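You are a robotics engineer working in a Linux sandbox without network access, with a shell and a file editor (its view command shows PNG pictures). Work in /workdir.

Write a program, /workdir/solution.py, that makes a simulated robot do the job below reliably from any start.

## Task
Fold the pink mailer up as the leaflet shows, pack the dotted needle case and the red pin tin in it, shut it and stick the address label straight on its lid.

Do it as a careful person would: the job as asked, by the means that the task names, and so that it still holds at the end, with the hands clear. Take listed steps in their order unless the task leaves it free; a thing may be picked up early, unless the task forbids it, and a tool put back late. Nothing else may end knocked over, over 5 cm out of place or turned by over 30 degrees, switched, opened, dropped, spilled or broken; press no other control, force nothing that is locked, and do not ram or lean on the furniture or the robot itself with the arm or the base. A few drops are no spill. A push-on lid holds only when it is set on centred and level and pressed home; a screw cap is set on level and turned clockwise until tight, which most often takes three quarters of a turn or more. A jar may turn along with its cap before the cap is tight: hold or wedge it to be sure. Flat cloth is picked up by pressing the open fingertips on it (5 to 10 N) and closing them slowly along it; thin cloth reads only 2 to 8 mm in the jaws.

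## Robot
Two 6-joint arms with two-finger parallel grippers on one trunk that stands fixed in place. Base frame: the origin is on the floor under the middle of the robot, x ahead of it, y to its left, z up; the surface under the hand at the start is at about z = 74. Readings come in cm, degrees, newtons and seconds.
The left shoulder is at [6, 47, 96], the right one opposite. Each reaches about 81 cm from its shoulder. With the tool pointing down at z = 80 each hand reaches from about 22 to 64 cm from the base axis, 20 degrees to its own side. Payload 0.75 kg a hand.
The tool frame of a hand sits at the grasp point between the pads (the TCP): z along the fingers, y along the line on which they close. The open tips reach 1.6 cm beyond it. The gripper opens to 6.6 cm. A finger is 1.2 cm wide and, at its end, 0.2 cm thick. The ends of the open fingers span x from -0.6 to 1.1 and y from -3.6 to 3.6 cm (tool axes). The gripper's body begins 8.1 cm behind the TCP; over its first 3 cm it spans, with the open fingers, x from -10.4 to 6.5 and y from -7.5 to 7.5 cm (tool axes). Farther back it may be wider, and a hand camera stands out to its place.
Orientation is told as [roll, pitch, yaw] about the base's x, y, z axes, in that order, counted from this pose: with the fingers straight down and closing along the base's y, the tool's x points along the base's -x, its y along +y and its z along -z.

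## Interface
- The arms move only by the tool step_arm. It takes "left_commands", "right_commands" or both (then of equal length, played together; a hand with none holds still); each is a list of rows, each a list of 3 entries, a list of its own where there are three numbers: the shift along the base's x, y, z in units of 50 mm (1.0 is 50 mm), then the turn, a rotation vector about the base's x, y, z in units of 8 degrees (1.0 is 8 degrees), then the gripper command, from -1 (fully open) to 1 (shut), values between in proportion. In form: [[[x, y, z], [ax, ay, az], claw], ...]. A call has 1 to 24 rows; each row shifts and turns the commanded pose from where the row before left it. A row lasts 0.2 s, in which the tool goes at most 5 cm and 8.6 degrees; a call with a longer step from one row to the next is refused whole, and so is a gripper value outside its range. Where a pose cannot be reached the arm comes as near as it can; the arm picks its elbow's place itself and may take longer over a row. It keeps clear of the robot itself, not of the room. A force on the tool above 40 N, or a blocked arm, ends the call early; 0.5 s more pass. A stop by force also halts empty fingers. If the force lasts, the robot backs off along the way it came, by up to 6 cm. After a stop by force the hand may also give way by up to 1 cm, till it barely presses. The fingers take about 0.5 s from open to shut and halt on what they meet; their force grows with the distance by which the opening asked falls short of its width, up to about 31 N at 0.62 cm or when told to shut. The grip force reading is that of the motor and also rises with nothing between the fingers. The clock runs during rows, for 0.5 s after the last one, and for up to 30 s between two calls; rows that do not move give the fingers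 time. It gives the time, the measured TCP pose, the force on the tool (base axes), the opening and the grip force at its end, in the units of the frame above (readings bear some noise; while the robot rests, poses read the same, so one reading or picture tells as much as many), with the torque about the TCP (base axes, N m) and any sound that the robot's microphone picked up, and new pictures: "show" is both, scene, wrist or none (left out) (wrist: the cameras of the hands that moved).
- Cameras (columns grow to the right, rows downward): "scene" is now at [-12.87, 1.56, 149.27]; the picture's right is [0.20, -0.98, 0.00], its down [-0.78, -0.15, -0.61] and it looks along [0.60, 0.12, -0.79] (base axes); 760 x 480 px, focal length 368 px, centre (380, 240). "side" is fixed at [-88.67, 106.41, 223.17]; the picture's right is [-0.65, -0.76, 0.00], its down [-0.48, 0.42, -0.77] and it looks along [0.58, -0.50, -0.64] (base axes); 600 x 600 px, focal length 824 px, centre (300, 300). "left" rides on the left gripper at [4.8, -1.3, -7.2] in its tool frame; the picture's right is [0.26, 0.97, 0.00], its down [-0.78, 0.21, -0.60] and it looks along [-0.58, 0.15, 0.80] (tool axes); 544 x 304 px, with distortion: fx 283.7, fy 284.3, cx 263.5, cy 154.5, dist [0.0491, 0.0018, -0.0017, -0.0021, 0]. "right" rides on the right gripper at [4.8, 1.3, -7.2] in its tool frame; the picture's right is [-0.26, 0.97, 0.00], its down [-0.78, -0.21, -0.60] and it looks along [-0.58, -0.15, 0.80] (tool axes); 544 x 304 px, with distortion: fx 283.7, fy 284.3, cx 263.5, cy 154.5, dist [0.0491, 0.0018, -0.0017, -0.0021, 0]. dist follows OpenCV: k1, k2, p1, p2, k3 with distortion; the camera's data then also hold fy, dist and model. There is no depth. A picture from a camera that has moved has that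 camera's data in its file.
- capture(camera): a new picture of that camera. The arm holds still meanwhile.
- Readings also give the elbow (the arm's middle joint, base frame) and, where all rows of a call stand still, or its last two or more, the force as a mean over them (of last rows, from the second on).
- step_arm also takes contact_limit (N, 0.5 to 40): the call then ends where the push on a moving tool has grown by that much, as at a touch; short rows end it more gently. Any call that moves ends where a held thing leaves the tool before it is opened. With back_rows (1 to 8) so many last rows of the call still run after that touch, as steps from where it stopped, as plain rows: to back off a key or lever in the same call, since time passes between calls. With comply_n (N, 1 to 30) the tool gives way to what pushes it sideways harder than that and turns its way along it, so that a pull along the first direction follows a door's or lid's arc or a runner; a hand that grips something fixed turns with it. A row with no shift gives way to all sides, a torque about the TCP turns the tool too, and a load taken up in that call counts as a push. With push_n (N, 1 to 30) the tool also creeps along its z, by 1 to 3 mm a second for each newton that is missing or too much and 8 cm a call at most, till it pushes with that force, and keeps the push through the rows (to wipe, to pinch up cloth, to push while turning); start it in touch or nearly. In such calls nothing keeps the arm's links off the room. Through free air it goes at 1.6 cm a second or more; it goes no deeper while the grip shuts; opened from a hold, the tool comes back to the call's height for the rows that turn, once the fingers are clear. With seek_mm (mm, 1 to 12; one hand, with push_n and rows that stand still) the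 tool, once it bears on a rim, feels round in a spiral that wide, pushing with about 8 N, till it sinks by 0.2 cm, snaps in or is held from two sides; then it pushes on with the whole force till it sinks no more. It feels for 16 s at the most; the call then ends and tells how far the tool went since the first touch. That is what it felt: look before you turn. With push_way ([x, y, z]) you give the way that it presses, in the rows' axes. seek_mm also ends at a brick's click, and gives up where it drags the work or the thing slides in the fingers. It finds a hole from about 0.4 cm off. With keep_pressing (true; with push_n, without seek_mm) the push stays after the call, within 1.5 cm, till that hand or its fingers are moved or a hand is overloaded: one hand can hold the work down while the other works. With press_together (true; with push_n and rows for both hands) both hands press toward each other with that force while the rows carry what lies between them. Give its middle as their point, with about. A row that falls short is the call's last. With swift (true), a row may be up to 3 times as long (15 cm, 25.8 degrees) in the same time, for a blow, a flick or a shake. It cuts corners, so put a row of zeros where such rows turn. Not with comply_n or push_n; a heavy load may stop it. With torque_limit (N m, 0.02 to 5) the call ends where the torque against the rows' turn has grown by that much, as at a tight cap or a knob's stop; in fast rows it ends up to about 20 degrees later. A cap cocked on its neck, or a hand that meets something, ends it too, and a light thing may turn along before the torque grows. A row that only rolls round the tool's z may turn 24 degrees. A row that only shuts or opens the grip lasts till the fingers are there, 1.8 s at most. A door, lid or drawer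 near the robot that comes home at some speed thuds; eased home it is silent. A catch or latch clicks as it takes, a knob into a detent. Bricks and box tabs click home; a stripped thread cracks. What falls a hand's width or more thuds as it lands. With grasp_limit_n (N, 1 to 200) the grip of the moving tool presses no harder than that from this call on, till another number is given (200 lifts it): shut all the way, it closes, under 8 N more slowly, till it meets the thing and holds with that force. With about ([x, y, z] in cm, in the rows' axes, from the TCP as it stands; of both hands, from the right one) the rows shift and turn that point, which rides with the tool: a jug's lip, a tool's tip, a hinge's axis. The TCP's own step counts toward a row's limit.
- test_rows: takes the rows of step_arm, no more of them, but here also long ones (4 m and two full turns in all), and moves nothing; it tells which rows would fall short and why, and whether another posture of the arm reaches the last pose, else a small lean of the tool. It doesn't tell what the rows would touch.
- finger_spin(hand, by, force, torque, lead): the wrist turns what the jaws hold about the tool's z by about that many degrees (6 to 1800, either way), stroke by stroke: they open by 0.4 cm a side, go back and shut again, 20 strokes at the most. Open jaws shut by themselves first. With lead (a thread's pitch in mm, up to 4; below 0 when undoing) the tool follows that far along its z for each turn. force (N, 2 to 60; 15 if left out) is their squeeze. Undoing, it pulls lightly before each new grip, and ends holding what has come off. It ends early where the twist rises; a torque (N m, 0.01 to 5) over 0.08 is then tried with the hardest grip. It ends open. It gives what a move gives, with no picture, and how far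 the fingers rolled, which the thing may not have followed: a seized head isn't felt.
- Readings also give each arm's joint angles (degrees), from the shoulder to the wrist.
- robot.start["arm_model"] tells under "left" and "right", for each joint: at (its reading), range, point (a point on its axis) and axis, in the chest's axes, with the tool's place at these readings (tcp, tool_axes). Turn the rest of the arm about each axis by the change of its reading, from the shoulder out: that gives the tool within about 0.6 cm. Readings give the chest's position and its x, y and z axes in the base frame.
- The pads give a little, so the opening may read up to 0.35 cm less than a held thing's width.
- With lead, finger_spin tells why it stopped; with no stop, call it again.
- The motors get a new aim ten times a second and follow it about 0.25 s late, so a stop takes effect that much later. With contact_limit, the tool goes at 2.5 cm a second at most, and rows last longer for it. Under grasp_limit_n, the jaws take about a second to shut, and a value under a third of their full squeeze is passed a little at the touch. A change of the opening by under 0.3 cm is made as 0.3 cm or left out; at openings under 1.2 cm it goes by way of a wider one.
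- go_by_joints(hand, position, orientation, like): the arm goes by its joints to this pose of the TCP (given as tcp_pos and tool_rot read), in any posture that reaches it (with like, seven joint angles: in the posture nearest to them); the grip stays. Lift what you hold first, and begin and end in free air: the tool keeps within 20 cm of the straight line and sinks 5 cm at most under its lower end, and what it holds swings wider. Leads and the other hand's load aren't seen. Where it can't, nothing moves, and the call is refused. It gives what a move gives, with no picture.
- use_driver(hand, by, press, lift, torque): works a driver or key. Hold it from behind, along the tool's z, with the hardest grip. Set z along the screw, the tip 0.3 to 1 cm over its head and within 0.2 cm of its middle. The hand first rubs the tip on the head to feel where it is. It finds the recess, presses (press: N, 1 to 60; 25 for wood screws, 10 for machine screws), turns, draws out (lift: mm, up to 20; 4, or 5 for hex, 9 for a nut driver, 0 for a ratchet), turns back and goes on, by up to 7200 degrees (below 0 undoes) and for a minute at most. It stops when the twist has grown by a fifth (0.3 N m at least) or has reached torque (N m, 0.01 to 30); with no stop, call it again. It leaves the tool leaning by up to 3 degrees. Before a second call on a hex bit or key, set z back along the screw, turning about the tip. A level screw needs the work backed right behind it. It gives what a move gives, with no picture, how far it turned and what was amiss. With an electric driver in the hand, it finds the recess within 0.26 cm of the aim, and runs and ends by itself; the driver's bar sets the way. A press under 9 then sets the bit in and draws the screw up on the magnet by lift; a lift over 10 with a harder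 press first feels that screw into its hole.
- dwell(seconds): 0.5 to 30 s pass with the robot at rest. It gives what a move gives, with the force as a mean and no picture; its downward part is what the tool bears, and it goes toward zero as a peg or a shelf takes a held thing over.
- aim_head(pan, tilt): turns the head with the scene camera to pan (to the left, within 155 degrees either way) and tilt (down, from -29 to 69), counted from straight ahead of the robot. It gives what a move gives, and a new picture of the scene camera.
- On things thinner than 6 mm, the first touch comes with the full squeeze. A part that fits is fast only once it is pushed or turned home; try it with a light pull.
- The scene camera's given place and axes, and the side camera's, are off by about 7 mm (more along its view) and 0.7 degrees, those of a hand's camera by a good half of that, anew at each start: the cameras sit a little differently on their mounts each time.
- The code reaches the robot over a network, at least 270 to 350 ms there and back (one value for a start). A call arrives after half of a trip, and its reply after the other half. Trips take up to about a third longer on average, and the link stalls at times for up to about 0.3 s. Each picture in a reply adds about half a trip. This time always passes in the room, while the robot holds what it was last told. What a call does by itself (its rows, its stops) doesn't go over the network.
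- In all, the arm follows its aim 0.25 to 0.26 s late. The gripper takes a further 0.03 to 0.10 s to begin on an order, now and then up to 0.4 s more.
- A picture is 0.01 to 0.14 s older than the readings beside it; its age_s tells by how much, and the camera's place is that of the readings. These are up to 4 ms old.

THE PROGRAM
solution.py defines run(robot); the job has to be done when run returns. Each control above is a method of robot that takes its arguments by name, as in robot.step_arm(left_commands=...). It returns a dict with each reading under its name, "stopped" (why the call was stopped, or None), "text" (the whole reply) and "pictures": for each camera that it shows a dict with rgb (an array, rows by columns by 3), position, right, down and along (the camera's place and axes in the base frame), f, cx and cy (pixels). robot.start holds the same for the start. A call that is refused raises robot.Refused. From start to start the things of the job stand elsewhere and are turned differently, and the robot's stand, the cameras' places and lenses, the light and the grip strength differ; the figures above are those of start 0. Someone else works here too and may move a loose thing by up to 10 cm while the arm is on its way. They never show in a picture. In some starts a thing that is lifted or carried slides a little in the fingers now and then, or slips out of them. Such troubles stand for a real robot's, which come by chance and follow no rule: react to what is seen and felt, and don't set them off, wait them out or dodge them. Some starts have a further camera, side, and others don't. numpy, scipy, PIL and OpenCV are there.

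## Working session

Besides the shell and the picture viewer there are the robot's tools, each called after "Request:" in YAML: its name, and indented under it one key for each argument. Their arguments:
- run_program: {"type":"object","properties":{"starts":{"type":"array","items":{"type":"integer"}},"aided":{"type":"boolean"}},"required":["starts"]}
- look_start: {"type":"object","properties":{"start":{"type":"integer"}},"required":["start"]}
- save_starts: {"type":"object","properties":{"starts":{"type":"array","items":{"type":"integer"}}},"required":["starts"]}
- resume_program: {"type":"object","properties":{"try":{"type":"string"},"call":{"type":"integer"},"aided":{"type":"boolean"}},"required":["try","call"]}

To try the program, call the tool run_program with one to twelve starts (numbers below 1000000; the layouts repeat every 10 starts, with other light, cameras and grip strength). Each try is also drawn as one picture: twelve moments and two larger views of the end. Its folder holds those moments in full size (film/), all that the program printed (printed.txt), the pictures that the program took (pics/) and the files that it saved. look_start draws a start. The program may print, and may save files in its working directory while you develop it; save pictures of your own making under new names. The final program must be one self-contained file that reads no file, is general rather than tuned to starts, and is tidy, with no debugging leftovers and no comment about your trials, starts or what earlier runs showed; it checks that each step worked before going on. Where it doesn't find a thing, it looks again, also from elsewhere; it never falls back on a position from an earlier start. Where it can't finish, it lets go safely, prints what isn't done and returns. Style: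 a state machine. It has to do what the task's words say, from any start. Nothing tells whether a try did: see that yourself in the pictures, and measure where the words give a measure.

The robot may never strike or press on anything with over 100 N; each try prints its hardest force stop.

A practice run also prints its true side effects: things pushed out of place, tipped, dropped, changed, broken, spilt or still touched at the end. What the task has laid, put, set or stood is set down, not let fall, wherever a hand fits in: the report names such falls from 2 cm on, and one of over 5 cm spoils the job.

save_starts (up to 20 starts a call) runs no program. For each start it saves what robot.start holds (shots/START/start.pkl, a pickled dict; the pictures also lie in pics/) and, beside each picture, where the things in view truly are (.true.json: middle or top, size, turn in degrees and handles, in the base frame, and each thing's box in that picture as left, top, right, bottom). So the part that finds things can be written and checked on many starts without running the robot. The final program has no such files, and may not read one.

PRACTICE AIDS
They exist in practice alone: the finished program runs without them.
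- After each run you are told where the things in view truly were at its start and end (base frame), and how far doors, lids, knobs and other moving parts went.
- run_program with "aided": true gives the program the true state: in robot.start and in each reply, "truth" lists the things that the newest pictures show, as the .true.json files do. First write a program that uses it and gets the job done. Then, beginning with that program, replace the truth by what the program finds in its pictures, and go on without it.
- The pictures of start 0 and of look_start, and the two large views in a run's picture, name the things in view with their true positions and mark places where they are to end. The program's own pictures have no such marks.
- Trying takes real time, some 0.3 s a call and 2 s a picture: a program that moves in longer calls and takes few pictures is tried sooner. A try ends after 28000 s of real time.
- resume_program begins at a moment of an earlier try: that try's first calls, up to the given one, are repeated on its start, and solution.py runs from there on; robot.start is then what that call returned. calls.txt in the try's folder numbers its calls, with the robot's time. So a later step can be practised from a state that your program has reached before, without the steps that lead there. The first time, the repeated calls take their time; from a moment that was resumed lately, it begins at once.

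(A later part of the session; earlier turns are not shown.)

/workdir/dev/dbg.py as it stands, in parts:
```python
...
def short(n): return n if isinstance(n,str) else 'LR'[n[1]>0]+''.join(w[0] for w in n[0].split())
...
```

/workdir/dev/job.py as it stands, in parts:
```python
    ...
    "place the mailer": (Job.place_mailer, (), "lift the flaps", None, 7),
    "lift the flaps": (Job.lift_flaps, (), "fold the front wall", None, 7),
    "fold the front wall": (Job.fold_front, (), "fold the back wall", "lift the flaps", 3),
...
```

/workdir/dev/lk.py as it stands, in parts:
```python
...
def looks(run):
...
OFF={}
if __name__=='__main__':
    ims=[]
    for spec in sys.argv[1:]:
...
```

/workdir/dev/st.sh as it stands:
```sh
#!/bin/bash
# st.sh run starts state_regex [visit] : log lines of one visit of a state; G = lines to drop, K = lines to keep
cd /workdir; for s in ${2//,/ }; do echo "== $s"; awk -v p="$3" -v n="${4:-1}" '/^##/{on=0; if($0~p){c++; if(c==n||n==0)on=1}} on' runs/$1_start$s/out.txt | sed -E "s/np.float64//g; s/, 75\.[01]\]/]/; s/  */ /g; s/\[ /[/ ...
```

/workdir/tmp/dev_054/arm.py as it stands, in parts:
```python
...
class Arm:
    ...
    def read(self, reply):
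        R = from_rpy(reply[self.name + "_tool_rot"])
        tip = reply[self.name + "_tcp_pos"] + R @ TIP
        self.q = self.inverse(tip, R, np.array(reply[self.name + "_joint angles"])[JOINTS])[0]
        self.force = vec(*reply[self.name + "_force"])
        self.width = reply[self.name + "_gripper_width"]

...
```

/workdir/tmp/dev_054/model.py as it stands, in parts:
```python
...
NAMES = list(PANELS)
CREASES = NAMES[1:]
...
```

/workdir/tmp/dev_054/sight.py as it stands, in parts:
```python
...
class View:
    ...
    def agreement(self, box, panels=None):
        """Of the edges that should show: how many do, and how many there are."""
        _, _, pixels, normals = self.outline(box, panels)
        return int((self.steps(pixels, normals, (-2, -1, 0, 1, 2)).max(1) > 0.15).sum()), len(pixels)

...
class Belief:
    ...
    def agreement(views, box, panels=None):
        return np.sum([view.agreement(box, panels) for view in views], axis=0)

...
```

View /workdir/tmp/a.png

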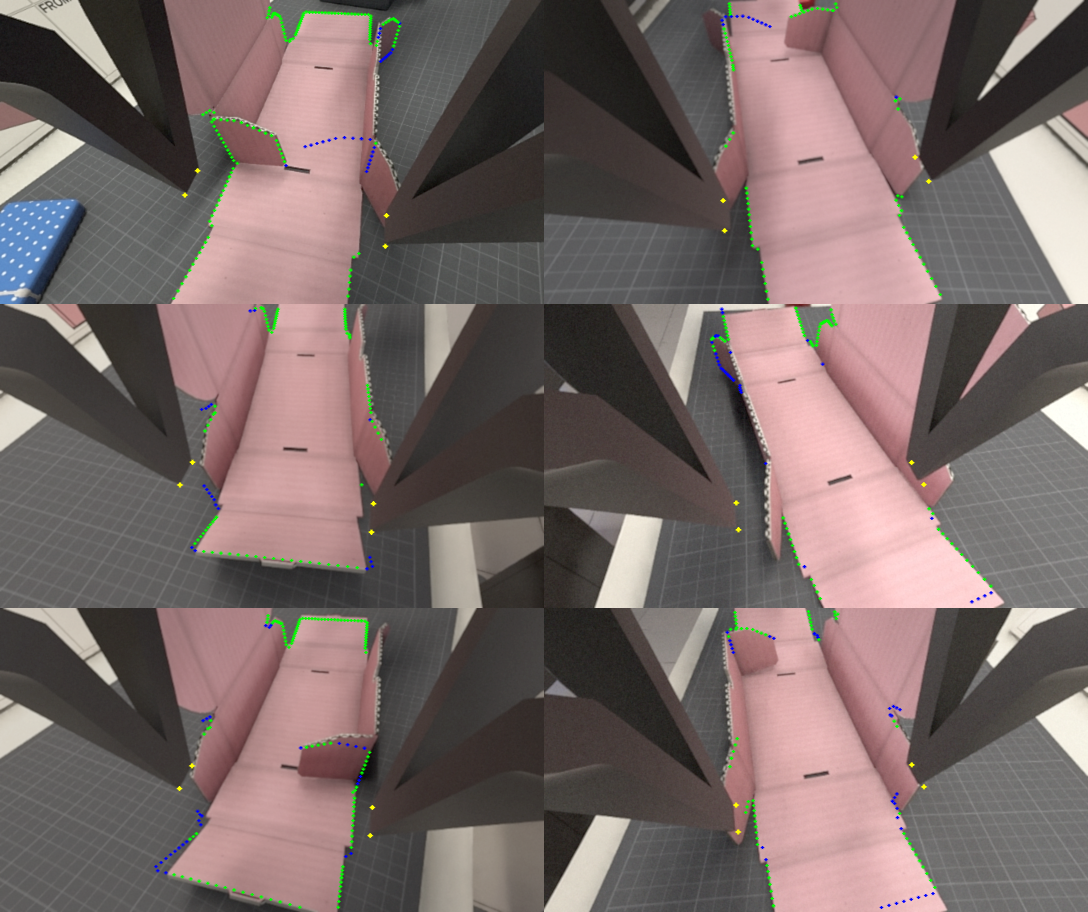

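```bash
cd /workdir; cat > dev/lstat.py <<'E'
exec(open('/workdir/dev/lk.py').read().split("if __name__=='__main__':\n    ims")[0])
for run in sys.argv[1:]:
    print('==',run)
    for i,st,b,views,tb in looks(run):
        box=b.box; bad={short(n):f'{box.angle[n]:.0f}/{tb.angle[n]:.0f}' for n in CREASES if abs(box.angle[n]-tb.angle[n])>7}
        a,c=b.agreement(views,box); weak={short(n):'%d/%d'%tuple(x) for k,n in enumerate(NAMES) for x in [b.agreement(views,box,[k])] if x[0]<.5*x[1]-2}
        d=box.place-tb.place
        if bad or weak or np.linalg.norm(d[:2])>.7 or a/c<.9: print(i,st.replace('fold the ',''),d.round(1),f'{a/c:.2f}',str(bad).replace("'",''),'weak' if weak else '',str(weak or '').replace("'",''))
E
python3 dev/lstat.py 055_start2{0,1,2,3,4,5,6,7,8,9} 2>&1 | cut -c1-200
```

```text
== 055_start20
7 place the mailer [-0.2  0.3  0.2] 0.79 {front: 31/0} weak {Rfe: 1/17}
79 back wall [-0.4  0.4  0.2] 0.96 {Rfe: 0/-17, Lfe: 0/-17} weak {front: 3/14}
90 left ears [-0.3  0.4  0.3] 0.99 {Rfe: 0/-17, Lfe: -2/-17}  
102 right ears [-0.4  0.2  0.3] 0.98 {Rfe: 0/-17}  
158 left side [-0.4  0.3  0.2] 0.95 {Lr: 48/35, Li: 48/71, Lbe: 90/83}  
197 right side [-0.3  0.1  0.2] 0.92 {Lbe: 90/132}  
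228 right side [-0.4  0.2  0.2] 0.81 {Rr: -7/2, Ri: 32/20, Rfe: 90/63, Rbe: 90/80, Lr: 79/93, Li: 100/87, Lbe: 90/143} weak {base: 4/27}
253 right side [-0.4  0.2  0.2] 0.88 {Rr: 3/14, Ri: 36/22, Rfe: 90/75, Rbe: 90/76, Lr: 79/95, Li: 100/85, Lbe: 90/140}  
278 right side [-0.4  0.2  0.2] 0.90 {Rr: 50/41, Ri: 57/66, Lr: 79/95, Li: 100/85, Lbe: 90/138}  
== 055_start21
87 back wall [-0.1  0.2  0.1] 0.98 {Rfe: 0/-16, Lfe: 0/-16}  
98 left ears [-0.   0.3  0.1] 1.00 {Rfe: 0/-16, Lfe: 0/-16}  
114 right ears [-0.   0.1  0.1] 0.98 {Rfe: 2/-16}  
170 left side [-0.   0.1  0. ] 0.97 {Lr: 47/31, Li: 48/69, Lfe: 90/82, Lbe: 90/82}  
204 left side [-0.   0.2  0. ] 0.87 {Lr: 129/139, Li: 51/35, Lfe: 90/128, Lbe: 90/128}  
== 055_start22
7 place the mailer [ 0.5 -0.6 -0. ] 0.95 {}  
33 lift the flaps [ 0.6 -0.5 -0. ] 1.00 {}  
65 lift the flaps [ 0.6 -0.6 -0.1] 1.00 {}  
76 lift the flaps [ 0.5 -0.5 -0.1] 1.00 {}  
88 lift the flaps [ 0.5 -0.5 -0.1] 1.00 {}  
103 lift the flaps [ 0.6 -0.5 -0.1] 0.99 {}  
125 back wall [ 0.6 -0.5 -0.1] 0.96 {Lfe: 14/-29}  
136 left ears [ 0.5 -0.5 -0.1] 0.93 {Rbe: -5/-20, Lfe: 14/-28} weak {base: 0/6}
147 right ears [ 0.5 -0.5 -0.1] 0.84 {Lfe: 87/-28} weak {Lfe: 10/39}
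158 left side [ 0.5 -0.5 -0.1] 0.89 {Lfe: 87/-28} weak {Lfe: 4/27}
189 right side [ 0.6 -0.5 -0.1] 0.94 {Lfe: 90/-34} weak {Lbe: 1/7}
217 centre the box [ 0.5 -0.5 -0.1] 0.92 {Lfe: 90/-64}  
224 pack the needle case [ 0.4 -0.4 -0.1] 0.92 {Lfe: 90/-65}  
238 pack the pin tin [ 0.5 -0.5 -0.1] 0.92 {Lfe: 90/-65}  
253 left wing [ 0.5 -0.5 -0.1] 0.94 {Lfe: 90/-65}  
266 right wing [ 0.4 -0.5 -0.1] 0.95 {Lfe: 90/-65}  
286 tuck [ 0.5 -0.5 -0.1] 0.96 {Lfe: 90/-66}  
286 square the wings [ 0.5 -0.5 -0.1] 0.96 {Lfe: 90/-66}  
295 shut the lid [ 0.5 -0.6 -0.1] 0.91 {Lfe: 90/-66}  
312 fetch the label [ 0.3 -0.8 -0.1] 0.75 {front: 96/88, Lfe: 90/-66} weak {Ro: 17/56}
== 055_start23
98 back wall [-0.3  0.2 -0. ] 0.97 {Rfe: -0/-23, Lfe: 0/-23} weak {front: 2/11}
109 left ears [-0.3  0.2  0. ] 0.99 {Rfe: -0/-23, Lfe: 0/-23}  
126 right ears [-0.3  0.2  0. ] 0.98 {Rfe: 1/-23}  
174 left side [-0.5 -0.  -0. ] 0.95 {Lr: 50/31, Li: 50/70, Lbe: 90/83}  
218 left side [-0.3  0.1  0. ] 0.93 {lid: -8/-0, Lr: 48/28, Li: 50/70, Lbe: 90/80}  
== 055_start24
75 back wall [-0.3  0.3  0. ] 1.00 {front: 104/89, Rfe: -0/-27, Lfe: -0/-27}  
86 left ears [-0.3  0.3  0. ] 0.99 {Rfe: -0/-27, Lfe: -0/-27}  
102 right ears [-0.3  0.3  0. ] 0.96 {Rfe: 1/-27}  
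150 left side [-0.4  0.2  0. ] 0.96 {Lr: 52/28, Li: 52/75, Lfe: 90/81}  
== 055_start25
117 front wall [0.1 0.3 0.1] 1.00 {Li: 32/25}  
127 back wall [0.1 0.6 0.1] 0.92 {Li: 32/25}  
138 left ears [-0.1  0.9  0.1] 0.75 {Rbe: 1/-15} weak {base: 0/5}
149 left ears [-0.1  1.2  0.1] 0.74 {Li: 32/22, Lfe: 94/78}  
160 left ears [0.2 0.1 0.1] 0.90 {Lfe: 93/78}  
167 right ears [0.1 0.2 0.1] 0.95 {Lfe: 93/78}  
178 left side [0.2 0.1 0.1] 0.94 {Lfe: 93/78}  
214 left side [0.1 0.3 0.1] 0.88 {Lo: 91/52, Lr: 80/34, Li: 100/73, Lfe: 90/79, Lbe: 90/82}  
== 055_start26
78 back wall [ 0.2 -0.1  0.1] 0.93 {} weak {Lfe: 11/34}
169 right side [ 0.2 -0.   0.1] 0.99 {Rr: 54/31, Ri: 52/75}  
== 055_start27
173 left side [ 0.1 -0.1  0.1] 0.96 {Li: 49/62, Lfe: 90/82}  
== 055_start28
104 back wall [0.  0.3 0.1] 0.96 {Rfe: -0/-25, Lfe: 0/-25}  
115 left ears [0.1 0.4 0.2] 1.00 {Rfe: -0/-25, Lfe: 0/-25}  
132 right ears [0.1 0.4 0.1] 0.99 {Rfe: 0/-24}  
181 left side [-0.1  0.3  0.1] 0.96 {Lr: 51/28, Li: 50/75, Lfe: 90/79, Lbe: 90/83}  
== 055_start29
99 left ears [ 0.2  0.2 -0.1] 1.00 {Rbe: -2/-15}  
158 left side [ 0.2 -0.  -0.1] 0.97 {Lr: 51/29, Li: 51/73, Lfe: 90/82}  
207 left side [ 0.3  0.1 -0.1] 0.85 {back: 80/67, Lr: 43/129, Li: 43/51, Lfe: 90/103} weak {Rw: 0/5}
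```

```bash
cd /workdir; X='s/ (L|T|TF|[LR]LW|LIW|LOW|LWT|L[BF]E)=-?[0-9]+//g' G=guess W=220 N=9 dev/st.sh 055 20 "right side" 1; grep -B1 "fold the right side" runs/055_start20/out.txt | head -1 | cut -c1-250; for s in 21 26 27 28 23 29; do X='s/ (L|T|TF|[LR]LW|[LR]OW|[LR]WT|[LR][BF]E)=-?[0-9]+//g; s/M\[.*\]-?[0-9]+//' K='lift \|tilt\|stopped\|press' W=110 dev/st.sh 055 $s "lift the flaps" 0 | awk '/lift /{printf "\n%s",$0; next} {printf " ;%s",$0}' | sed -E 's/\[-?0\. -?0\. (-[0-9.]+)\]/\1/g; s/ \| *[A-Z0-9= -]*;/;/g' | cut -c1-230; done
```

```text
== 20
## fold the right side n 197 t 646
 wall held 0.19 [0.21 -0.02 -0.36] [1.6 1.4 8.2] | M[36.1, 2.3]-94 BW=90 FW=88 RBE=80 RFE=66 RIW=14
 press [0. 0. -13.] [-1.6 1.3 20.] | M[36.0, 2.4]-95 BW=87 FW=88 RIW=14
 raise [0.02 0.07 0.17] [-0.9 -1.6 -1.8] | M[36.0, 2.4]-95 BW=87 FW=89 RBE=79 RIW=36 ROW=8 RWT=10
 raise [-0.11 -0.34 -0.4] [-2.3 -1.9 0.4] | M[36.0, 2.4]-95 BW=87 FW=88 RBE=79
 over [0.35 0.03 -0.47] [-1.9 -2.6 0.9] 4.92 | M[36.0, 2.4]-95 BW=87 FW=89 RBE=79 RFE=68
 over [0.42 0.34 -0.19] [-0.3 -4.5 2.8] 3.65 | M[36.0, 2.5]-96 BW=87 FW=91 RBE=83 RFE=67 RIW=20 RWT=2
 squeezed 0.36 | M[35.9, 2.6]-97 BW=86 FW=91 RBE=82 RFE=70 RIW=20 RWT=2
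 pressed 7 [8.73 0.14 1.82] 0.48 [1. -1.1 17.1] | M[35.8, 2.6, 75.3]-97/2 BW=87 FW=91 RBE=79 RFE=66 RIW=20 ROW=3 RWT=2
     n 197 t 646 [35.6   2.75 75.25] -92.5 {'front': 89, 'back': 74, 'lid': -3, 'Ri': 13, 'Rfe': 65, 'Rbe': 81, 'Lo': 88, 'Lr': 79, 'Li': 100, 'Lfe': 90, 'Lbe': 90, 'Lw': -4}
 ;== 21
## lift the flaps n 31 t 100
 lift front 42 0.0; press [3. -0. -15.17] [-6.1 -3.9 22.5]; tilt -16 6.31 6.21 [-6.5 -3.5 22.4]; tilt -42 6.31 1.67 [-1.6 1.4 8.4] |  FW=6
## lift the flaps n 42 t 132
 lift front 42 0.0; press [3. -0. -16.38] [-4.7 -2. 26.6]; tilt -16 6.41 6.27 [-5.8 -4.7 22.1]; tilt -42 6.41 5.87 [-6.6 -5.1 23.6] |  FW=57
 lift (inner, 1) 42 0.0; press [0.01 3. -15.25] [-3.4 -5.5 28.1]; tilt -16 6.21 6.14 [-1.6 -5.7 20.5]; tilt -42 6.21 5.9 [-2.6 -6. 23.] |  RIW=41
 lift (inner, -1) 42 0.0; press [0.02 -3. -17.8] [-2.1 4.5 24.9]; tilt -16 6.27 6.22 [-3.3 6.5 23.7]; tilt -42 6.27 5.93 [-0.2 4.4 26.3] |  FW=26 LIW=43 RIW=16
 ;== 26
## lift the flaps n 34 t 109
 lift front 42 0.0; press [3. -0.1 -17.95] [-4.3 -1.7 24.1]; tilt -16 6.32 6.22 [-4.9 -1.7 21.7]; tilt -42 6.32 3.26 [1.3 6. 13.2] |  FW=17
## lift the flaps n 45 t 140
 lift (inner, 1) 42 0.0; press [0.12 3. -16.6] [-1.6 -4.8 24.6]; tilt -16 6.12 6.05 [-3.8 -6.3 21.5]; tilt -42 6.12 5.85 [-2.7 -6.6 23.6] |  RIW=40
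 lift (inner, -1) 42 0.0; press [-0.13 -3. -14.65] [-3.1 9.1 28.5]; tilt -16 6.26 6.21 [-1.9 5.8 19.4]; tilt -42 6.26 5.95 [-1. 5.7 23.8] |  LIW=40 RIW=15
 ;== 27
## lift the flaps n 30 t 96
 lift front 42 0.0; press [3. 0.01 -16.98] [-5.4 -2.2 23.4]; tilt -16 6.34 6.26 [-6.5 -4.1 21.5]; tilt -42 6.34 3.02 [-0.7 5.8 14.3] |  FW=11
## lift the flaps n 41 t 127
 lift (inner, 1) 42 0.0; press [-0.03 3. -15.92] [-2.8 -7.9 26.7]; tilt -16 6.11 6.07 [-3.4 -6.5 21.6]; tilt -42 6.11 5.84 [-2.4 -5.3 23.3] |  RIW=41
 lift (inner, -1) 42 0.0; press [0.03 -3. -14.12] [-2.7 5.9 24.1]; tilt -16 6.13 6.09 [-1.2 6.4 20.3]; tilt -42 6.13 5.88 [-2.3 6.5 22.9] |  FW=11 LIW=40 RIW=16
 ;== 28
## lift the flaps n 49 t 161
 lift front 42 0.0; press [3. -0.02 -16.68] [-5.6 -1.8 21.1]; tilt -16 6.3 6.19 [-7.3 -4.3 22.3]; tilt -42 6.3 2.92 [-0.6 3.6 10.5] |  FW=11
## lift the flaps n 60 t 193
 lift front 42 0.0; press [3. -0.02 -18.4] [-4.3 -1.8 25.2]; tilt -16 6.15 6.01 [-6.5 -3.9 22.4]; tilt -42 6.15 5.59 [-7.8 -4.9 24.8] |  FW=62
 lift (inner, 1) 42 0.0; press [0.02 3. -12.77] [-2.9 -5.6 23.6]; tilt -16 6.17 6.11 [-3.6 -6.7 21.4]; tilt -42 6.17 5.88 [-2.2 -6.2 23.2] |  RIW=41
 lift (inner, -1) 42 0.0; press [-0. -3. -16.6] [-1.3 4.8 22.6]; tilt -16 5.98 5.94 [-1.9 6.5 21.2]; tilt -42 5.98 5.75 [-3.7 8.3 25.6] |  FW=29 LIW=43 RIW=16
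 ;== 23
## lift the flaps n 30 t 96
 lift front 26 0.0; press [3. -0.02 -17.88] [-6.3 -2.3 24.]; tilt -16 6.4 6.3 [-6.9 -5.1 22.6]; tilt -26 6.4 6.18 [-8.9 -5.7 24.6] |  FW=33
 lift (inner, 1) 42 0.18; press [0.02 3. -19.3] [-0.8 -2.8 22.7]; tilt -16 6.22 6.16 [-1.4 -5.4 23.1]; tilt -42 6.22 2.76 [4.1 6.8 12.4] |  FW=11 RIW=3
## lift the flaps n 53 t 163
 lift (inner, 1) 34 0.0; press [0.08 3. -12.92] [-4.1 -8.9 24.7]; tilt -16 6.28 6.2 [-3.4 -7.2 20.6]; tilt -34 6.28 6.04 [-2.6 -8.1 20.9] |  RIW=32
 lift (inner, -1) 42 0.0; press [-0.08 -3. -19.15] [-1.8 5. 23.3]; tilt -16 6.26 6.2 [-1.9 5.9 20.9]; tilt -42 6.26 5.94 [-1.9 5.6 25.] |  LIW=41 RIW=10
## lift the flaps n 76 t 236
 lift (inner, 1) 34 0.0; press [0.07 3. -19.] [-1.4 -5.2 28.5]; tilt -16 5.96 5.88 [-3.3 -6.6 21.8]; tilt -34 5.96 5.68 [-1.3 -3.1 26.7] |  LIW=16 RIW=46
 ;== 29
## lift the flaps n 32 t 98
 lift front 26 0.0; press [3. 0.01 -13.67] [-9.7 -8.2 22.6]; tilt -16 6.52 6.4 [-8.7 -5.7 21.8]; tilt -26 6.52 6.27 [-8.6 -5.8 23.1] |  FW=37
 lift (inner, 1) 42 0.18; press [-0.01 3. -20.88] [-1.4 -1.4 22.8]; tilt -16 6.24 6.18 [-2. -3.9 23.1]; tilt -42 6.24 3.6 [2.8 3.5 18.4] |  FW=13 RIW=4
## lift the flaps n 54 t 164
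 lift (inner, 1) 42 0.18; press [0.07 3. -13.38] [-4. -8.5 23.4]; ! 60 stopped in row 12 (right hand): the held thing left the tool; the commanded pose is now the measured one ; tilt -16 5.73 5.68 [-2.5 -7.6 21.]; tilt -42 5.73 5.
 lift (inner, -1) 42 0.0; press [-0.07 -3. -19.3] [-0.2 4.3 21.1]; tilt -16 6.26 6.2 [-3.1 5.7 22.1]; tilt -42 6.26 5.93 [-5. 5.7 27.9] |  LIW=44 RIW=21
```

```bash
cd /workdir; X='s/ (L|T|TF|[LR]LW|[LR]OW|[LR]WT|[LR][BF]E|FW|RIW)=-?[0-9]+//g' G=guess W=150 dev/st.sh 055 22 "lift the flaps" 0 | tail -n +16 | head -48; python3 dev/at.py 055_start22 66,67,68,69,70,71,78,79,80,81,82 | grep left | sed 's/np.float64//g'
```

```text
 tilt -16 5.42 1.87 [1.8 -2.5 8.2] | M[36.0, 7.4]-88
look 1.0 | M[35.9, 7.7]-88
 n 65 t 202 [36.46 7.14 74.99] -88.7 {front: 13, Ri: 11, Lbe: 42}
## lift the flaps n 65 t 202
 lift (inner, -1) 42 0.0 | M[35.9, 7.7]-88
 glance 1.0 [0.08 -0.02 -0.] 0.0 | M[35.9, 7.7]-88
 press [0.07 -3. -25.6] [-1. 2.7 25.1] | M[35.9, 7.6]-88
 tilt -16 5.42 1.73 [2.4 -3.1 12.4] | M[35.8, 7.8]-88
look 1.0 | M[35.7, 8.2]-88
 n 76 t 236 [36.23 7.7 74.98] -88.4 {front: 13, Ri: 11, Lbe: 42}
## lift the flaps n 76 t 236
 lift (inner, -1) 42 0.0 | M[35.7, 8.2]-88
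 glance 1.0 [-0.02 0.06 -0.] 0.0 | M[35.7, 8.2]-88
 press [0.08 -3. -41.1] [4.1 -2.2 23.3] | M[35.7, 8.1]-88
 tilt -16 4.94 1.75 [3.1 -6.2 13.4] | M[35.5, 8.5]-88
look 1.0 | M[35.5, 8.6]-88
 n 88 t 270 [36.02 8.11 74.96] -88.4 {front: 13, Ri: 11, Lbe: 42}
## lift the flaps n 88 t 270
 lift (inner, -1) 42 0.0 | M[35.5, 8.6]-88
 glance 1.0 [0.09 0.09 0.] 0.2 | M[35.5, 8.6]-88
 ! 90 stopped in row 5 (left hand):  41 N
STOP stopped in row 5 (left hand):  41 N
## lift the flaps n 90 t 278
look 1.0 | M[35.5, 8.6]-88
 n 93 t 286 [36.04 8.1 74.96] -88.5 {front: 13, Ri: 11, Lbe: 42}
 lift (inner, -1) 42 0.0 | M[35.5, 8.6]-88
 glance 1.0 [0.03 0.03 -0.] 0.0 | M[35.5, 8.6]-88
 press [0.08 -3. -19.15] [-1.7 4.9 21.2] | M[35.5, 8.4]-88
 tilt -16 3.29 0.0 [-0.7 3.4 7.4] | M[35.4, 6.7]-87
look 0.99 | M[35.4, 6.7]-87
 n 103 t 319 [35.99 6.22 74.96] -87.3 {front: 13, Ri: 11, Lbe: 42}
## lift the flaps n 103 t 319
 lift (inner, -1) 42 0.0 | M[35.4, 6.7]-87
 glance 0.98 [0.05 0.06 0.] 0.2 | M[35.4, 6.7]-87
 press [0.14 -3. -17.57] [-1. 4.7 22.6] | M[35.7, 5.8]-86
 tilt -16 6.22 6.14 [-4. 7.7 23.] | M[35.7, 5.5]-86 LIW=10
 tilt -42 6.22 5.9 [-4.2 6.6 25.8] | M[35.8, 5.4]-86 LIW=41
look 1.0 | M[35.8, 5.4]-86 LIW=18
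 n 115 t 357 [36.29 4.94 74.96] -86.4 {front: 13, Ri: 11, Li: 21, Lbe: 42}
  left tip [-16.28   0.51   4.94] F [-1.1  1.2  0.3] {} low {}
  left tip [-15.79   0.68   1.44] F [-0.7 -4.  11.8] {} low {'tip': (1.3)}
  left tip [-15.6    0.68   0.39] F [-2.1  1.9  0.8] {'tip-Lo': (0.5), 'tip-Li': (-0.0)} low {'tip': (0.2)}
  left tip [-15.54   0.67   0.25] F [-0.9  3.6  7.4] {'tip-Lo': (0.3), 'tip-Li': (-0.1)} low {'tip': (0.2)}
  left tip [-15.55   0.78   0.22] F [-0.5  3.3 19.8] {'tip-Lo': (0.2), 'tip-Li': (-0.1)} low {'tip': (0.2)}
  left tip [-15.55   0.77   0.21] F [-1.   2.7 25.1] {'tip-Lo': (0.2), 'tip-Li': (-0.1)} low {'tip': (0.2)}
  left tip [-16.49   0.72   1.63] F [-5.7  3.6 29.5] {} low {'tip': (1.4)}
  left tip [-15.54   0.4    1.25] F [-0.4  1.1  1.4] {} low {'tip': (1.1)}
  left tip [-15.28  -0.14   0.56] F [-1.4  1.8  0.5] {'tip-Lo': (0.6), 'tip-Li': (0.2)} low {'tip': (0.5)}
  left tip [-15.44  -0.27   0.23] F [ 2.5 -2.   5.7] {'tip-Lo': (0.2), 'tip-Li': (-0.1)} low {'tip': (0.2)}
  left tip [-15.47  -0.29   0.2 ] F [ 4.4 -2.6 17.2] {'tip-Lo': (0.2), 'tip-Li': (-0.1)} low {'tip': (0.2)}
```

```bash
cd /workdir; cat dev/things.py dev/pack.py
```

```text
# ------------------------------------------------------------ loose things

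FEEDER = 7.5                            # height of the label above the board, cm
COMPASS = np.array([(cos(a), sin(a)) for a in range(0, 360, 10)])


def oblong(length, width, z):
    return [(x * length / 2, y * width / 2, z) for x in (-1, 1) for y in (-1, 1)]


# name: (corners about the middle of its underside, length, width)
THINGS = {"needle case": (np.array(oblong(7.9, 5.1, 0.1) + oblong(7.9, 5.1, 0.8) + oblong(7.3, 4.5, 1.45)), 8.0, 5.2),
          "pin tin": (np.array([(*2.5 * way, z) for way in COMPASS for z in (0, 1.6)]), 5.0, 5.0),
          "label": (np.array(oblong(7.5, 4.9, 0) + oblong(7.2, 5.7, 0) + oblong(6.4, 6.0, 0)), 7.5, 6.0)}


def masks(name, view):
    """Where a picture has the colour of this thing, by stricter and laxer measures."""
    r, g, b = cv2.GaussianBlur(np.float32(view.rgb), (0, 0), 0.7).transpose(2, 0, 1)
    if name == "label":
        grey = np.minimum(np.minimum(r, g), b)
        return [np.uint8((grey > level * np.percentile(grey, 98)) & (r < 1.12 * g + 8)) for level in (0.45, 0.6, 0.72, 0.84)]
    found = ([(b > k * r + 10) & (b > 1.08 * g + 5) for k in (1.2, 1.5)] if name == "needle case" else
             [(r > k * g + 8) & (r > 0.9 * k * b + 8) for k in (1.3, 2.0, 2.6)])
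    return [cv2.morphologyEx(np.uint8(mask), cv2.MORPH_CLOSE, np.ones((9, 9) if view.arm else (3, 3))) for mask in found]


def trimmed(outline, mask):
    """An outline without its thin offshoots."""
    size = int(0.085 * np.sqrt(cv2.contourArea(outline))) * 2 + 1
    core = cv2.morphologyEx(cv2.fillPoly(np.zeros_like(mask), [outline], 1), cv2.MORPH_OPEN,
                            cv2.getStructuringElement(cv2.MORPH_ELLIPSE, (size, size)))
    return np.concatenate(cv2.findContours(core, cv2.RETR_EXTERNAL, cv2.CHAIN_APPROX_NONE)[0] or [outline])


def patches(name, view, framed):
    """The outlines of the patches that may be this thing; `framed` ones have something dark round them."""
    grey, coloured = view.rgb.min(2), masks(name, view)
    for mask in coloured:
        outlines, tree = cv2.findContours(mask, cv2.RETR_CCOMP, cv2.CHAIN_APPROX_NONE)
        for k, outline in enumerate(outlines):
            if tree[0, k, 3] < 0 and cv2.contourArea(outline) > (500 if view.arm else 100):
                if name == "label":
                    outline = trimmed(outline, mask)
                inside = cv2.fillPoly(np.zeros_like(mask), [cv2.convexHull(outline)], 1)
                ring = cv2.dilate(inside, np.ones((9, 9))) > inside
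                if name == "label":
                    likely = not framed or np.median(grey[ring]) < 0.55 * np.median(grey[inside > 0])
                else:
                    likely = coloured[-1][inside > 0].mean() > 0.05
                if likely:
                    yield outline[:, 0].astype(float)


class Thing:
    """A loose thing as a picture shows it: the middle of its underside, and the way of its long side."""

    def __init__(self, name, view, outline, level, doubt):
        self.name, (corners, length, width) = name, THINGS[name]
        self.radius = length / 2
        reach = outline @ COMPASS.T
        free = ndimage.minimum_filter(view.clear, 7)[tuple(np.int32(outline[reach.argmax(0)]).T[::-1])] > 0
        middle, sides, yaw = cv2.minAreaRect(np.float32(view.on_plane(outline, level + corners[:, 2].mean())[:, :2]))
        self.whole, self.misfit, self.place, self.yaw = free.mean(), np.inf, vec(*middle, level), yaw
        if free.sum() < 8 or not 0.5 * width < max(sides) < 1.8 * length:
            return

        def misses(pose):
            pixels = view.project(corners @ turn(Z * pose[3]).T + pose[:3])
            return np.r_[((pixels @ COMPASS.T).max(0) - reach.max(0) - pose[4])[free], (pose[2] - level) / doubt, 2 * pose[4] - 1]

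        best = min((least_squares(misses, (*middle, level, yaw + twist, 0.5), loss="soft_l1", bounds=([-np.inf] * 4 + [-1], [np.inf] * 4 + [2]))
                    for twist in (0, 90)), key=lambda fit: fit.cost)
        self.place, self.yaw = best.x[:3], (best.x[3] + 90) % 180 - 90
        self.misfit = np.abs(best.fun).mean() * np.linalg.norm(self.place - view.place) / view.focal[0]

    @property
    def along(self):
        return vec(cos(self.yaw), sin(self.yaw), 0)


def spot(name, view, level, doubt=0.1, near=None, within=14.0):
    """The thing of this name in a picture, standing at about this height, or None."""
    def likely(place):
        return 15 < place[0] < 80 and abs(place[1]) < 60 if near is None else np.linalg.norm(place - near) < within

    found = [Thing(name, view, outline, level, doubt) for outline in patches(name, view, name == "label" and within > 5)]
    return min((thing for thing in found if thing.misfit < (0.2 if view.arm else 0.45) and likely(thing.place)),
               key=lambda thing: thing.misfit + 0.2 * (1 - thing.whole), default=None)

# ------------------------------------------------------- packing, labelling

BERTHS = {"needle case": (-3.2, 0.4), "pin tin": (3.2, 0.3)}    # where the things lie in the box, (u, v)
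LABEL_U, LABEL_V, BITE = 2.3, 15.55, 1.2                        # the label's place on the lid; how much of it is pinched


def tell(seen):
    return seen and (seen.place, round(seen.yaw, 1), round(seen.misfit, 2), round(seen.whole, 2))


class Packer(Closer):
    def find(self, name):
        """Looks for a loose thing with the head, the hands drawn aside in various ways, then with a hand."""
        level = self.level + FEEDER * (name == "label")
        arm = self.right if name == "label" else self.left
        for aside, pan in ((vec(0, 0, 0), 0), (vec(-2, 9, 8), 15), (vec(-1, -24, 9), 15)):
            poses = {hand: self.rest_pose(hand) for hand in self.arms}
            poses[arm] = poses[arm][0] + aside * (1, arm.side, 1), poses[arm][1]
            self.travel(poses, OPEN, grasp_limit_n=200)
            self.note(self.robot.aim_head(pan=pan * arm.side, tilt=52))
            seen = spot(name, self.view("scene"), level)
            self.report("  find", name, tell(seen))
            if seen:
                return seen
        for x, y in ((34, 24), (50, 24), (34, 38), (50, 38)):
            self.travel({arm: (vec(x, y * arm.side, 100), leaning(Z, -X))}, show="wrist")
            seen = spot(name, self.view(arm.name), level, 0.3)
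            if seen:
                return seen
        return None

    def inspect(self, arm, thing, R, distance=9):
        """Looks at a thing from close by, following it if it has been moved; None if it is not seen."""
        for _ in range(3):
            self.travel({arm: (gaze(arm, thing.place + Z, R, distance), R)}, OPEN, show="wrist", grasp_limit_n=200)
            seen = spot(thing.name, self.view(arm.name), thing.place[2], 0.3, thing.place)
            self.report("  inspect", thing.name, tell(seen))
            if seen is None or np.linalg.norm(seen.place - thing.place) < 2.5:
                return seen
            thing = seen
        return None

    def packing_stance(self):
        return leaning(Z - 0.2 * self.box.v, self.box.v)

    def grasp_stance(self, arm, thing):
        """The best tool axes for taking a thing across its width."""
        ways = [thing.along, -thing.along] if thing.name == "needle case" else [vec(*way, 0) for way in COMPASS[::3]]
        out, card = unit((thing.place - arm.points[0]) * (1, 1, 0)), self.box.edges()[0]
        roll, options = arm.posture(self.box.place, self.packing_stance())[0][5], []
        for way in ways:
            for lean in (0, 0.1, 0.2):
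                R = leaning(Z - 0.2 * way - lean * (out - way * (out @ way)), way)
                body = np.vstack([hull(thing.place, R), hull(gaze(arm, thing.place + Z, R, 9), R)])
                free = min(ease(arm, thing.place + 9 * Z, R), ease(arm, thing.place, R),
                           5 * gap(body, card), 5 * clearance(body, self.blocks), 12)
                options.append((free - 40 * lean - 0.02 * abs(arm.posture(thing.place, R)[0][5] - roll), R))
                if free == 12:
                    break
        return max(options, key=lambda option: option[0])[1]

    def pick(self, arm, thing):
        """Takes a thing from the board; True if it is in the jaws."""
        R = self.grasp_stance(arm, thing)
        for close in (False, True):
            if close:
                self.go(arm, Way(thing.place + 4 * Z, R), Way(thing.place + 2.8 * Z, rows=3), Way(), show="wrist")
                seen = spot(thing.name, self.view(arm.name), thing.place[2], 0.3, thing.place, 2.5)
                self.report("  near", tell(seen))
            else:
                seen = self.inspect(arm, thing, R)
            if seen is None:
                return False
            thing = seen
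            if thing.name == "needle case":
                twist = (thing.yaw - np.degrees(np.arctan2(R[1, 0], R[0, 0])) + 90) % 180 - 90
                if abs(twist) > 25:
                    return False
                R = turn(Z * twist) @ R
        tip = vec(*thing.place[:2], self.level + 0.3 if thing.place[2] > self.level - 0.6 else self.level - 0.3)
        self.go(arm, Way(tip + 2 * Z, R, rows=2), Way(tip + 0.6 * Z, rows=3), Way(tip, rows=3), Way())
        self.grip(arm, SHUT, 25)
        self.report("  picked", arm.width, arm.tip - tip, arm.force)
        return abs(arm.width - THINGS[thing.name][2]) < 0.5

    def stow(self, arm, name):
        """Carries the thing in the jaws low to the box and sets it down inside, tilted clear of the side wall."""
        watcher, (start, _) = self.other(arm), arm.pose()
        above, side = max(start[2] - self.level, 0.2), np.sign(BERTHS[name][0])
        self.go(arm, Way(start + 2.7 * Z, rows=4), holding=True)
        self.move({arm: arm.swing_to(vec(*self.box.at(-25, -1)[:2], start[2] + 2.7), self.packing_stance()),
                   watcher: watcher.swing_to(*self.look_pose(1))}, step=2.5, holding=True, show="wrist")
        self.glance(watcher)
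        box, R = self.box, turn(-12 * side * self.box.v) @ self.packing_stance()
        berth = box.at(*BERTHS[name], SKIN + above + 0.5)
        hover = berth - 6.7 * (R[:, 2] - box.v * (R[:, 2] @ box.v))
        self.go(arm, Way(box.at(-15, 0, 7.3 + above)), Way(hover + 0.2 * Z), Way(hover, R, rows=2), Way(), step=2, holding=True, show="wrist")
        tip, axes = arm.pose()
        axes = axes @ turn(-11.3 * Y) @ np.diag([1.0, -1, -1])
        seen = spot(name, self.view(arm.name).within(tip, axes), -above, 0.3, -above * Z, 4)
        self.report("  held", arm.width, tell(seen))
        shift = box.v * (0 if seen is None else np.clip(-seen.place[0], -1.0, 1.0))
        self.go(arm, Way(0.8 * hover + 0.2 * berth + shift, rows=2), Way(0.15 * hover + 0.85 * berth + shift, rows=5),
                Way(berth + shift - 0.1 * Z, rows=4), Way(), free=False, holding=True)
        self.report("  down", box.local(arm.tip), arm.force, arm.width)
        self.insist(arm, Way(), Way(berth + shift, grip=jaws(arm.width + 0.7), rows=3), Way(rows=2),
                    Way(berth + shift - 2.5 * R[:, 2], rows=3), Way(berth + shift - 7 * R[:, 2]))
        self.report("  released")

    def set_aside(self, arm):
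        """Sets the thing in the jaws down on the board beside the box."""
        tip, R, free = arm.tip, self.packing_stance(), self.box.at(-24, -1)
        high = tip[2] if self.box.local(tip)[0] < -20 else self.level + 8
        self.go(arm, Way(vec(*tip[:2], high), rows=3))
        self.go(arm, *arm.swing_to(vec(*free[:2], high), R), Way(free + 2 * Z), Way(free + 0.3 * Z, rows=4), Way(grip=OPEN, rows=4), step=2)

    def lies_inside(self, arm, name):
        """Whether a thing shows on the floor of the box from one of two places above it."""
        box = self.box
        for u, lean in ((0.6 * BERTHS[name][0], 0), (-3, 22)):
            self.travel({arm: (box.at(u, -1, 8), turn(-lean * box.v) @ self.packing_stance())}, OPEN, show="wrist", grasp_limit_n=200)
            seen = spot(name, self.view(arm.name), box.place[2] + SKIN, 0.3, box.place, 6.5)
            self.report("  lies", tell(seen), seen and box.local(seen.place))
            if seen:
                break
        self.go(arm, Way(box.at(-19, -1.5, 11)))
        return seen is not None

    @staticmethod
    def label_stance(along, rise):
        """Tool axes for fingers that point along a label, dipping by this angle, one above the other."""
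        return aim(along * cos(rise) - Z * sin(rise), np.cross(along, Z))

    def take_label(self, arm, label):
        """Pinches the end of the label that stands over the feeder's edge, and peels it off."""
        label = self.inspect(arm, label, self.label_stance(label.along, 78), 8)
        if label is None or abs(label.yaw) > 45:
            return False
        along, R = label.along, self.label_stance(label.along, 30)
        tip = label.place - (3.75 - BITE) * along
        self.go(arm, Way(tip + 6 * Z, self.label_stance(along, 42)), Way(rows=2), swing=3)
        self.go(arm, Way(tip - 1.8 * along + 3.5 * Z, grip=jaws(3.6)), Way(tip - 1.8 * along + 0.5 * Z, rows=3), Way(), show="wrist")
        seen = spot("label", self.view(arm.name), label.place[2], 0.3, label.place)
        self.report("  near", tell(seen))
        if seen and seen.whole > 0.55 and seen.along @ along > 0.99 and np.linalg.norm(seen.place - label.place) < 1.2:
            tip = seen.place - (3.75 - BITE) * along
        self.go(arm, Way(tip - 1.0 * along, self.label_stance(along, 38), rows=2), Way(tip, R, rows=4), Way(),
                Way(grip=jaws(1.5), rows=2), Way(grip=SHUT, rows=5))
        self.report("  pinched", arm.width, arm.force)
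        self.go(arm, *[Way(tip + up * Z + on * along, rows=5) for up, on in ((1.5, 0.2), (3.5, 0.8), (6, 1.5))])
        return True

    def held_label(self, arm, view):
        """The middle of the far edge of the label in the jaws and the way in which it points, or None."""
        tip, R = arm.pose()
        axes = turn(-4 * R[:, 0]) @ np.column_stack([R[:, 2], -R[:, 0], -R[:, 1]])
        seen = spot("label", view.within(tip, axes), 0, 0.3, (3.75 - BITE) * X, 3)
        self.report("  in hand", tell(seen))
        return seen and (tip + axes @ (seen.place + 3.75 * seen.along), axes @ seen.along)

    def lay_label(self, arm, helper):
        """Sets the far edge of the label on the lid, lays it down towards the near edge and lets it go under the other hand."""
        box = self.box
        middle = box.at(LABEL_U, LABEL_V, -SKIN, "lid")
        far, R, reach = middle + 3.75 * box.v, self.label_stance(box.v, 30), 7.5 - BITE
        watch = stance(box, -1, 40, 0, 90)
        self.go(arm, *arm.swing_to(far - reach * R[:, 2] + 6 * Z, R), step=2.5)
        self.travel({arm: (far - reach * R[:, 2] + 2 * Z, R), helper: (gaze(helper, middle + 2 * Z, watch, 10), watch)}, show="wrist")
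        view = self.view(helper.name)
        held = self.held_label(arm, view)
        if held is None:
            return False
        edge, way = held
        twist = turn(Z * np.degrees(np.arctan2(way @ box.u, way @ box.v)))
        chord, R = twist @ (arm.tip - edge), twist @ arm.pose()[1]
        self.report("  chord", box.local(edge), chord @ box.R, rotvec(twist))
        slope, ways = np.degrees(np.arctan2(chord[2], -chord @ box.v)), [Way(far + chord + 0.8 * Z, R, rows=3), Way(far + chord, rows=4)]
        for k in np.linspace(0, 1, 5)[1:]:
            ways.append(Way(far + (1 - 0.01 * k) * turn(k * (slope - 5) * box.u) @ chord, turn(4 * k * box.u) @ R, rows=3))
        self.go(arm, *ways[:2], show="wrist")
        self.report("  edge down", arm.force)
        self.go(arm, *ways[2:], Way(), show="wrist")
        self.view(helper.name)
        self.report("  laid", box.local(arm.tip), arm.force)
        press = stance(box, -1, 30, -8, 90)
        self.approach({helper: (middle + 1.8 * box.v + 0.1 * Z, press)}, {helper: SHUT}, 5)
        self.press(helper, 7)
        tip, R = arm.aimed
        self.insist(arm, Way(), Way(tip + 0.35 * Z, grip=jaws(0.9), rows=4), Way(rows=2),
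                    Way(tip + 1.4 * Z - 1.8 * box.v, self.label_stance(box.v, 42), rows=7), Way(tip + 5 * Z - 2.1 * box.v + 8 * box.u))
        self.report("  let go")
        self.travel({arm: (box.at(15, -2, 14), self.label_stance(X, 90))})
        return True

    def smooth_label(self, arm, holder):
        """Strokes the label down from its far end to its near one while the other hand holds the box."""
        box = self.box
        middle, R = box.at(LABEL_U, LABEL_V, -SKIN, "lid"), stance(box, -1, 22, 0, 90)
        self.approach({holder: (box.at(8.1, 0, 5.8), stance(box, 1, 40, 0, -90))}, {holder: SHUT}, 4)
        self.press(holder, 20)
        for aside in (0, -2, 2):
            start = middle + (aside + 0.4) * box.u + 3.2 * box.v + 0.3 * Z
            self.go(arm, Way(push=np.zeros(3)), Way(arm.aimed[0] * (1, 1, 0) + (middle[2] + 2) * Z, grip=SHUT, rows=2),
                    Way(start + 1.7 * Z, R, rows=3), Way(start, rows=3))
            self.go(arm, Way(rows=4), Way(start - 8 * box.v, rows=16), Way(), free=False, push_n=4, push_way=[0, 0, -1])
            self.report("  stroked", box.local(arm.tip), arm.force)
        self.leave(arm, holder, back=7)
        self.travel({arm: (gaze(arm, middle, R, 9), R), holder: self.look_pose(1)}, OPEN, show="wrist")
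        seen = spot("label", self.view(arm.name), middle[2], 0.3, middle, 4)
        self.report("  label", tell(seen), seen and box.local(seen.place))
        return seen
```

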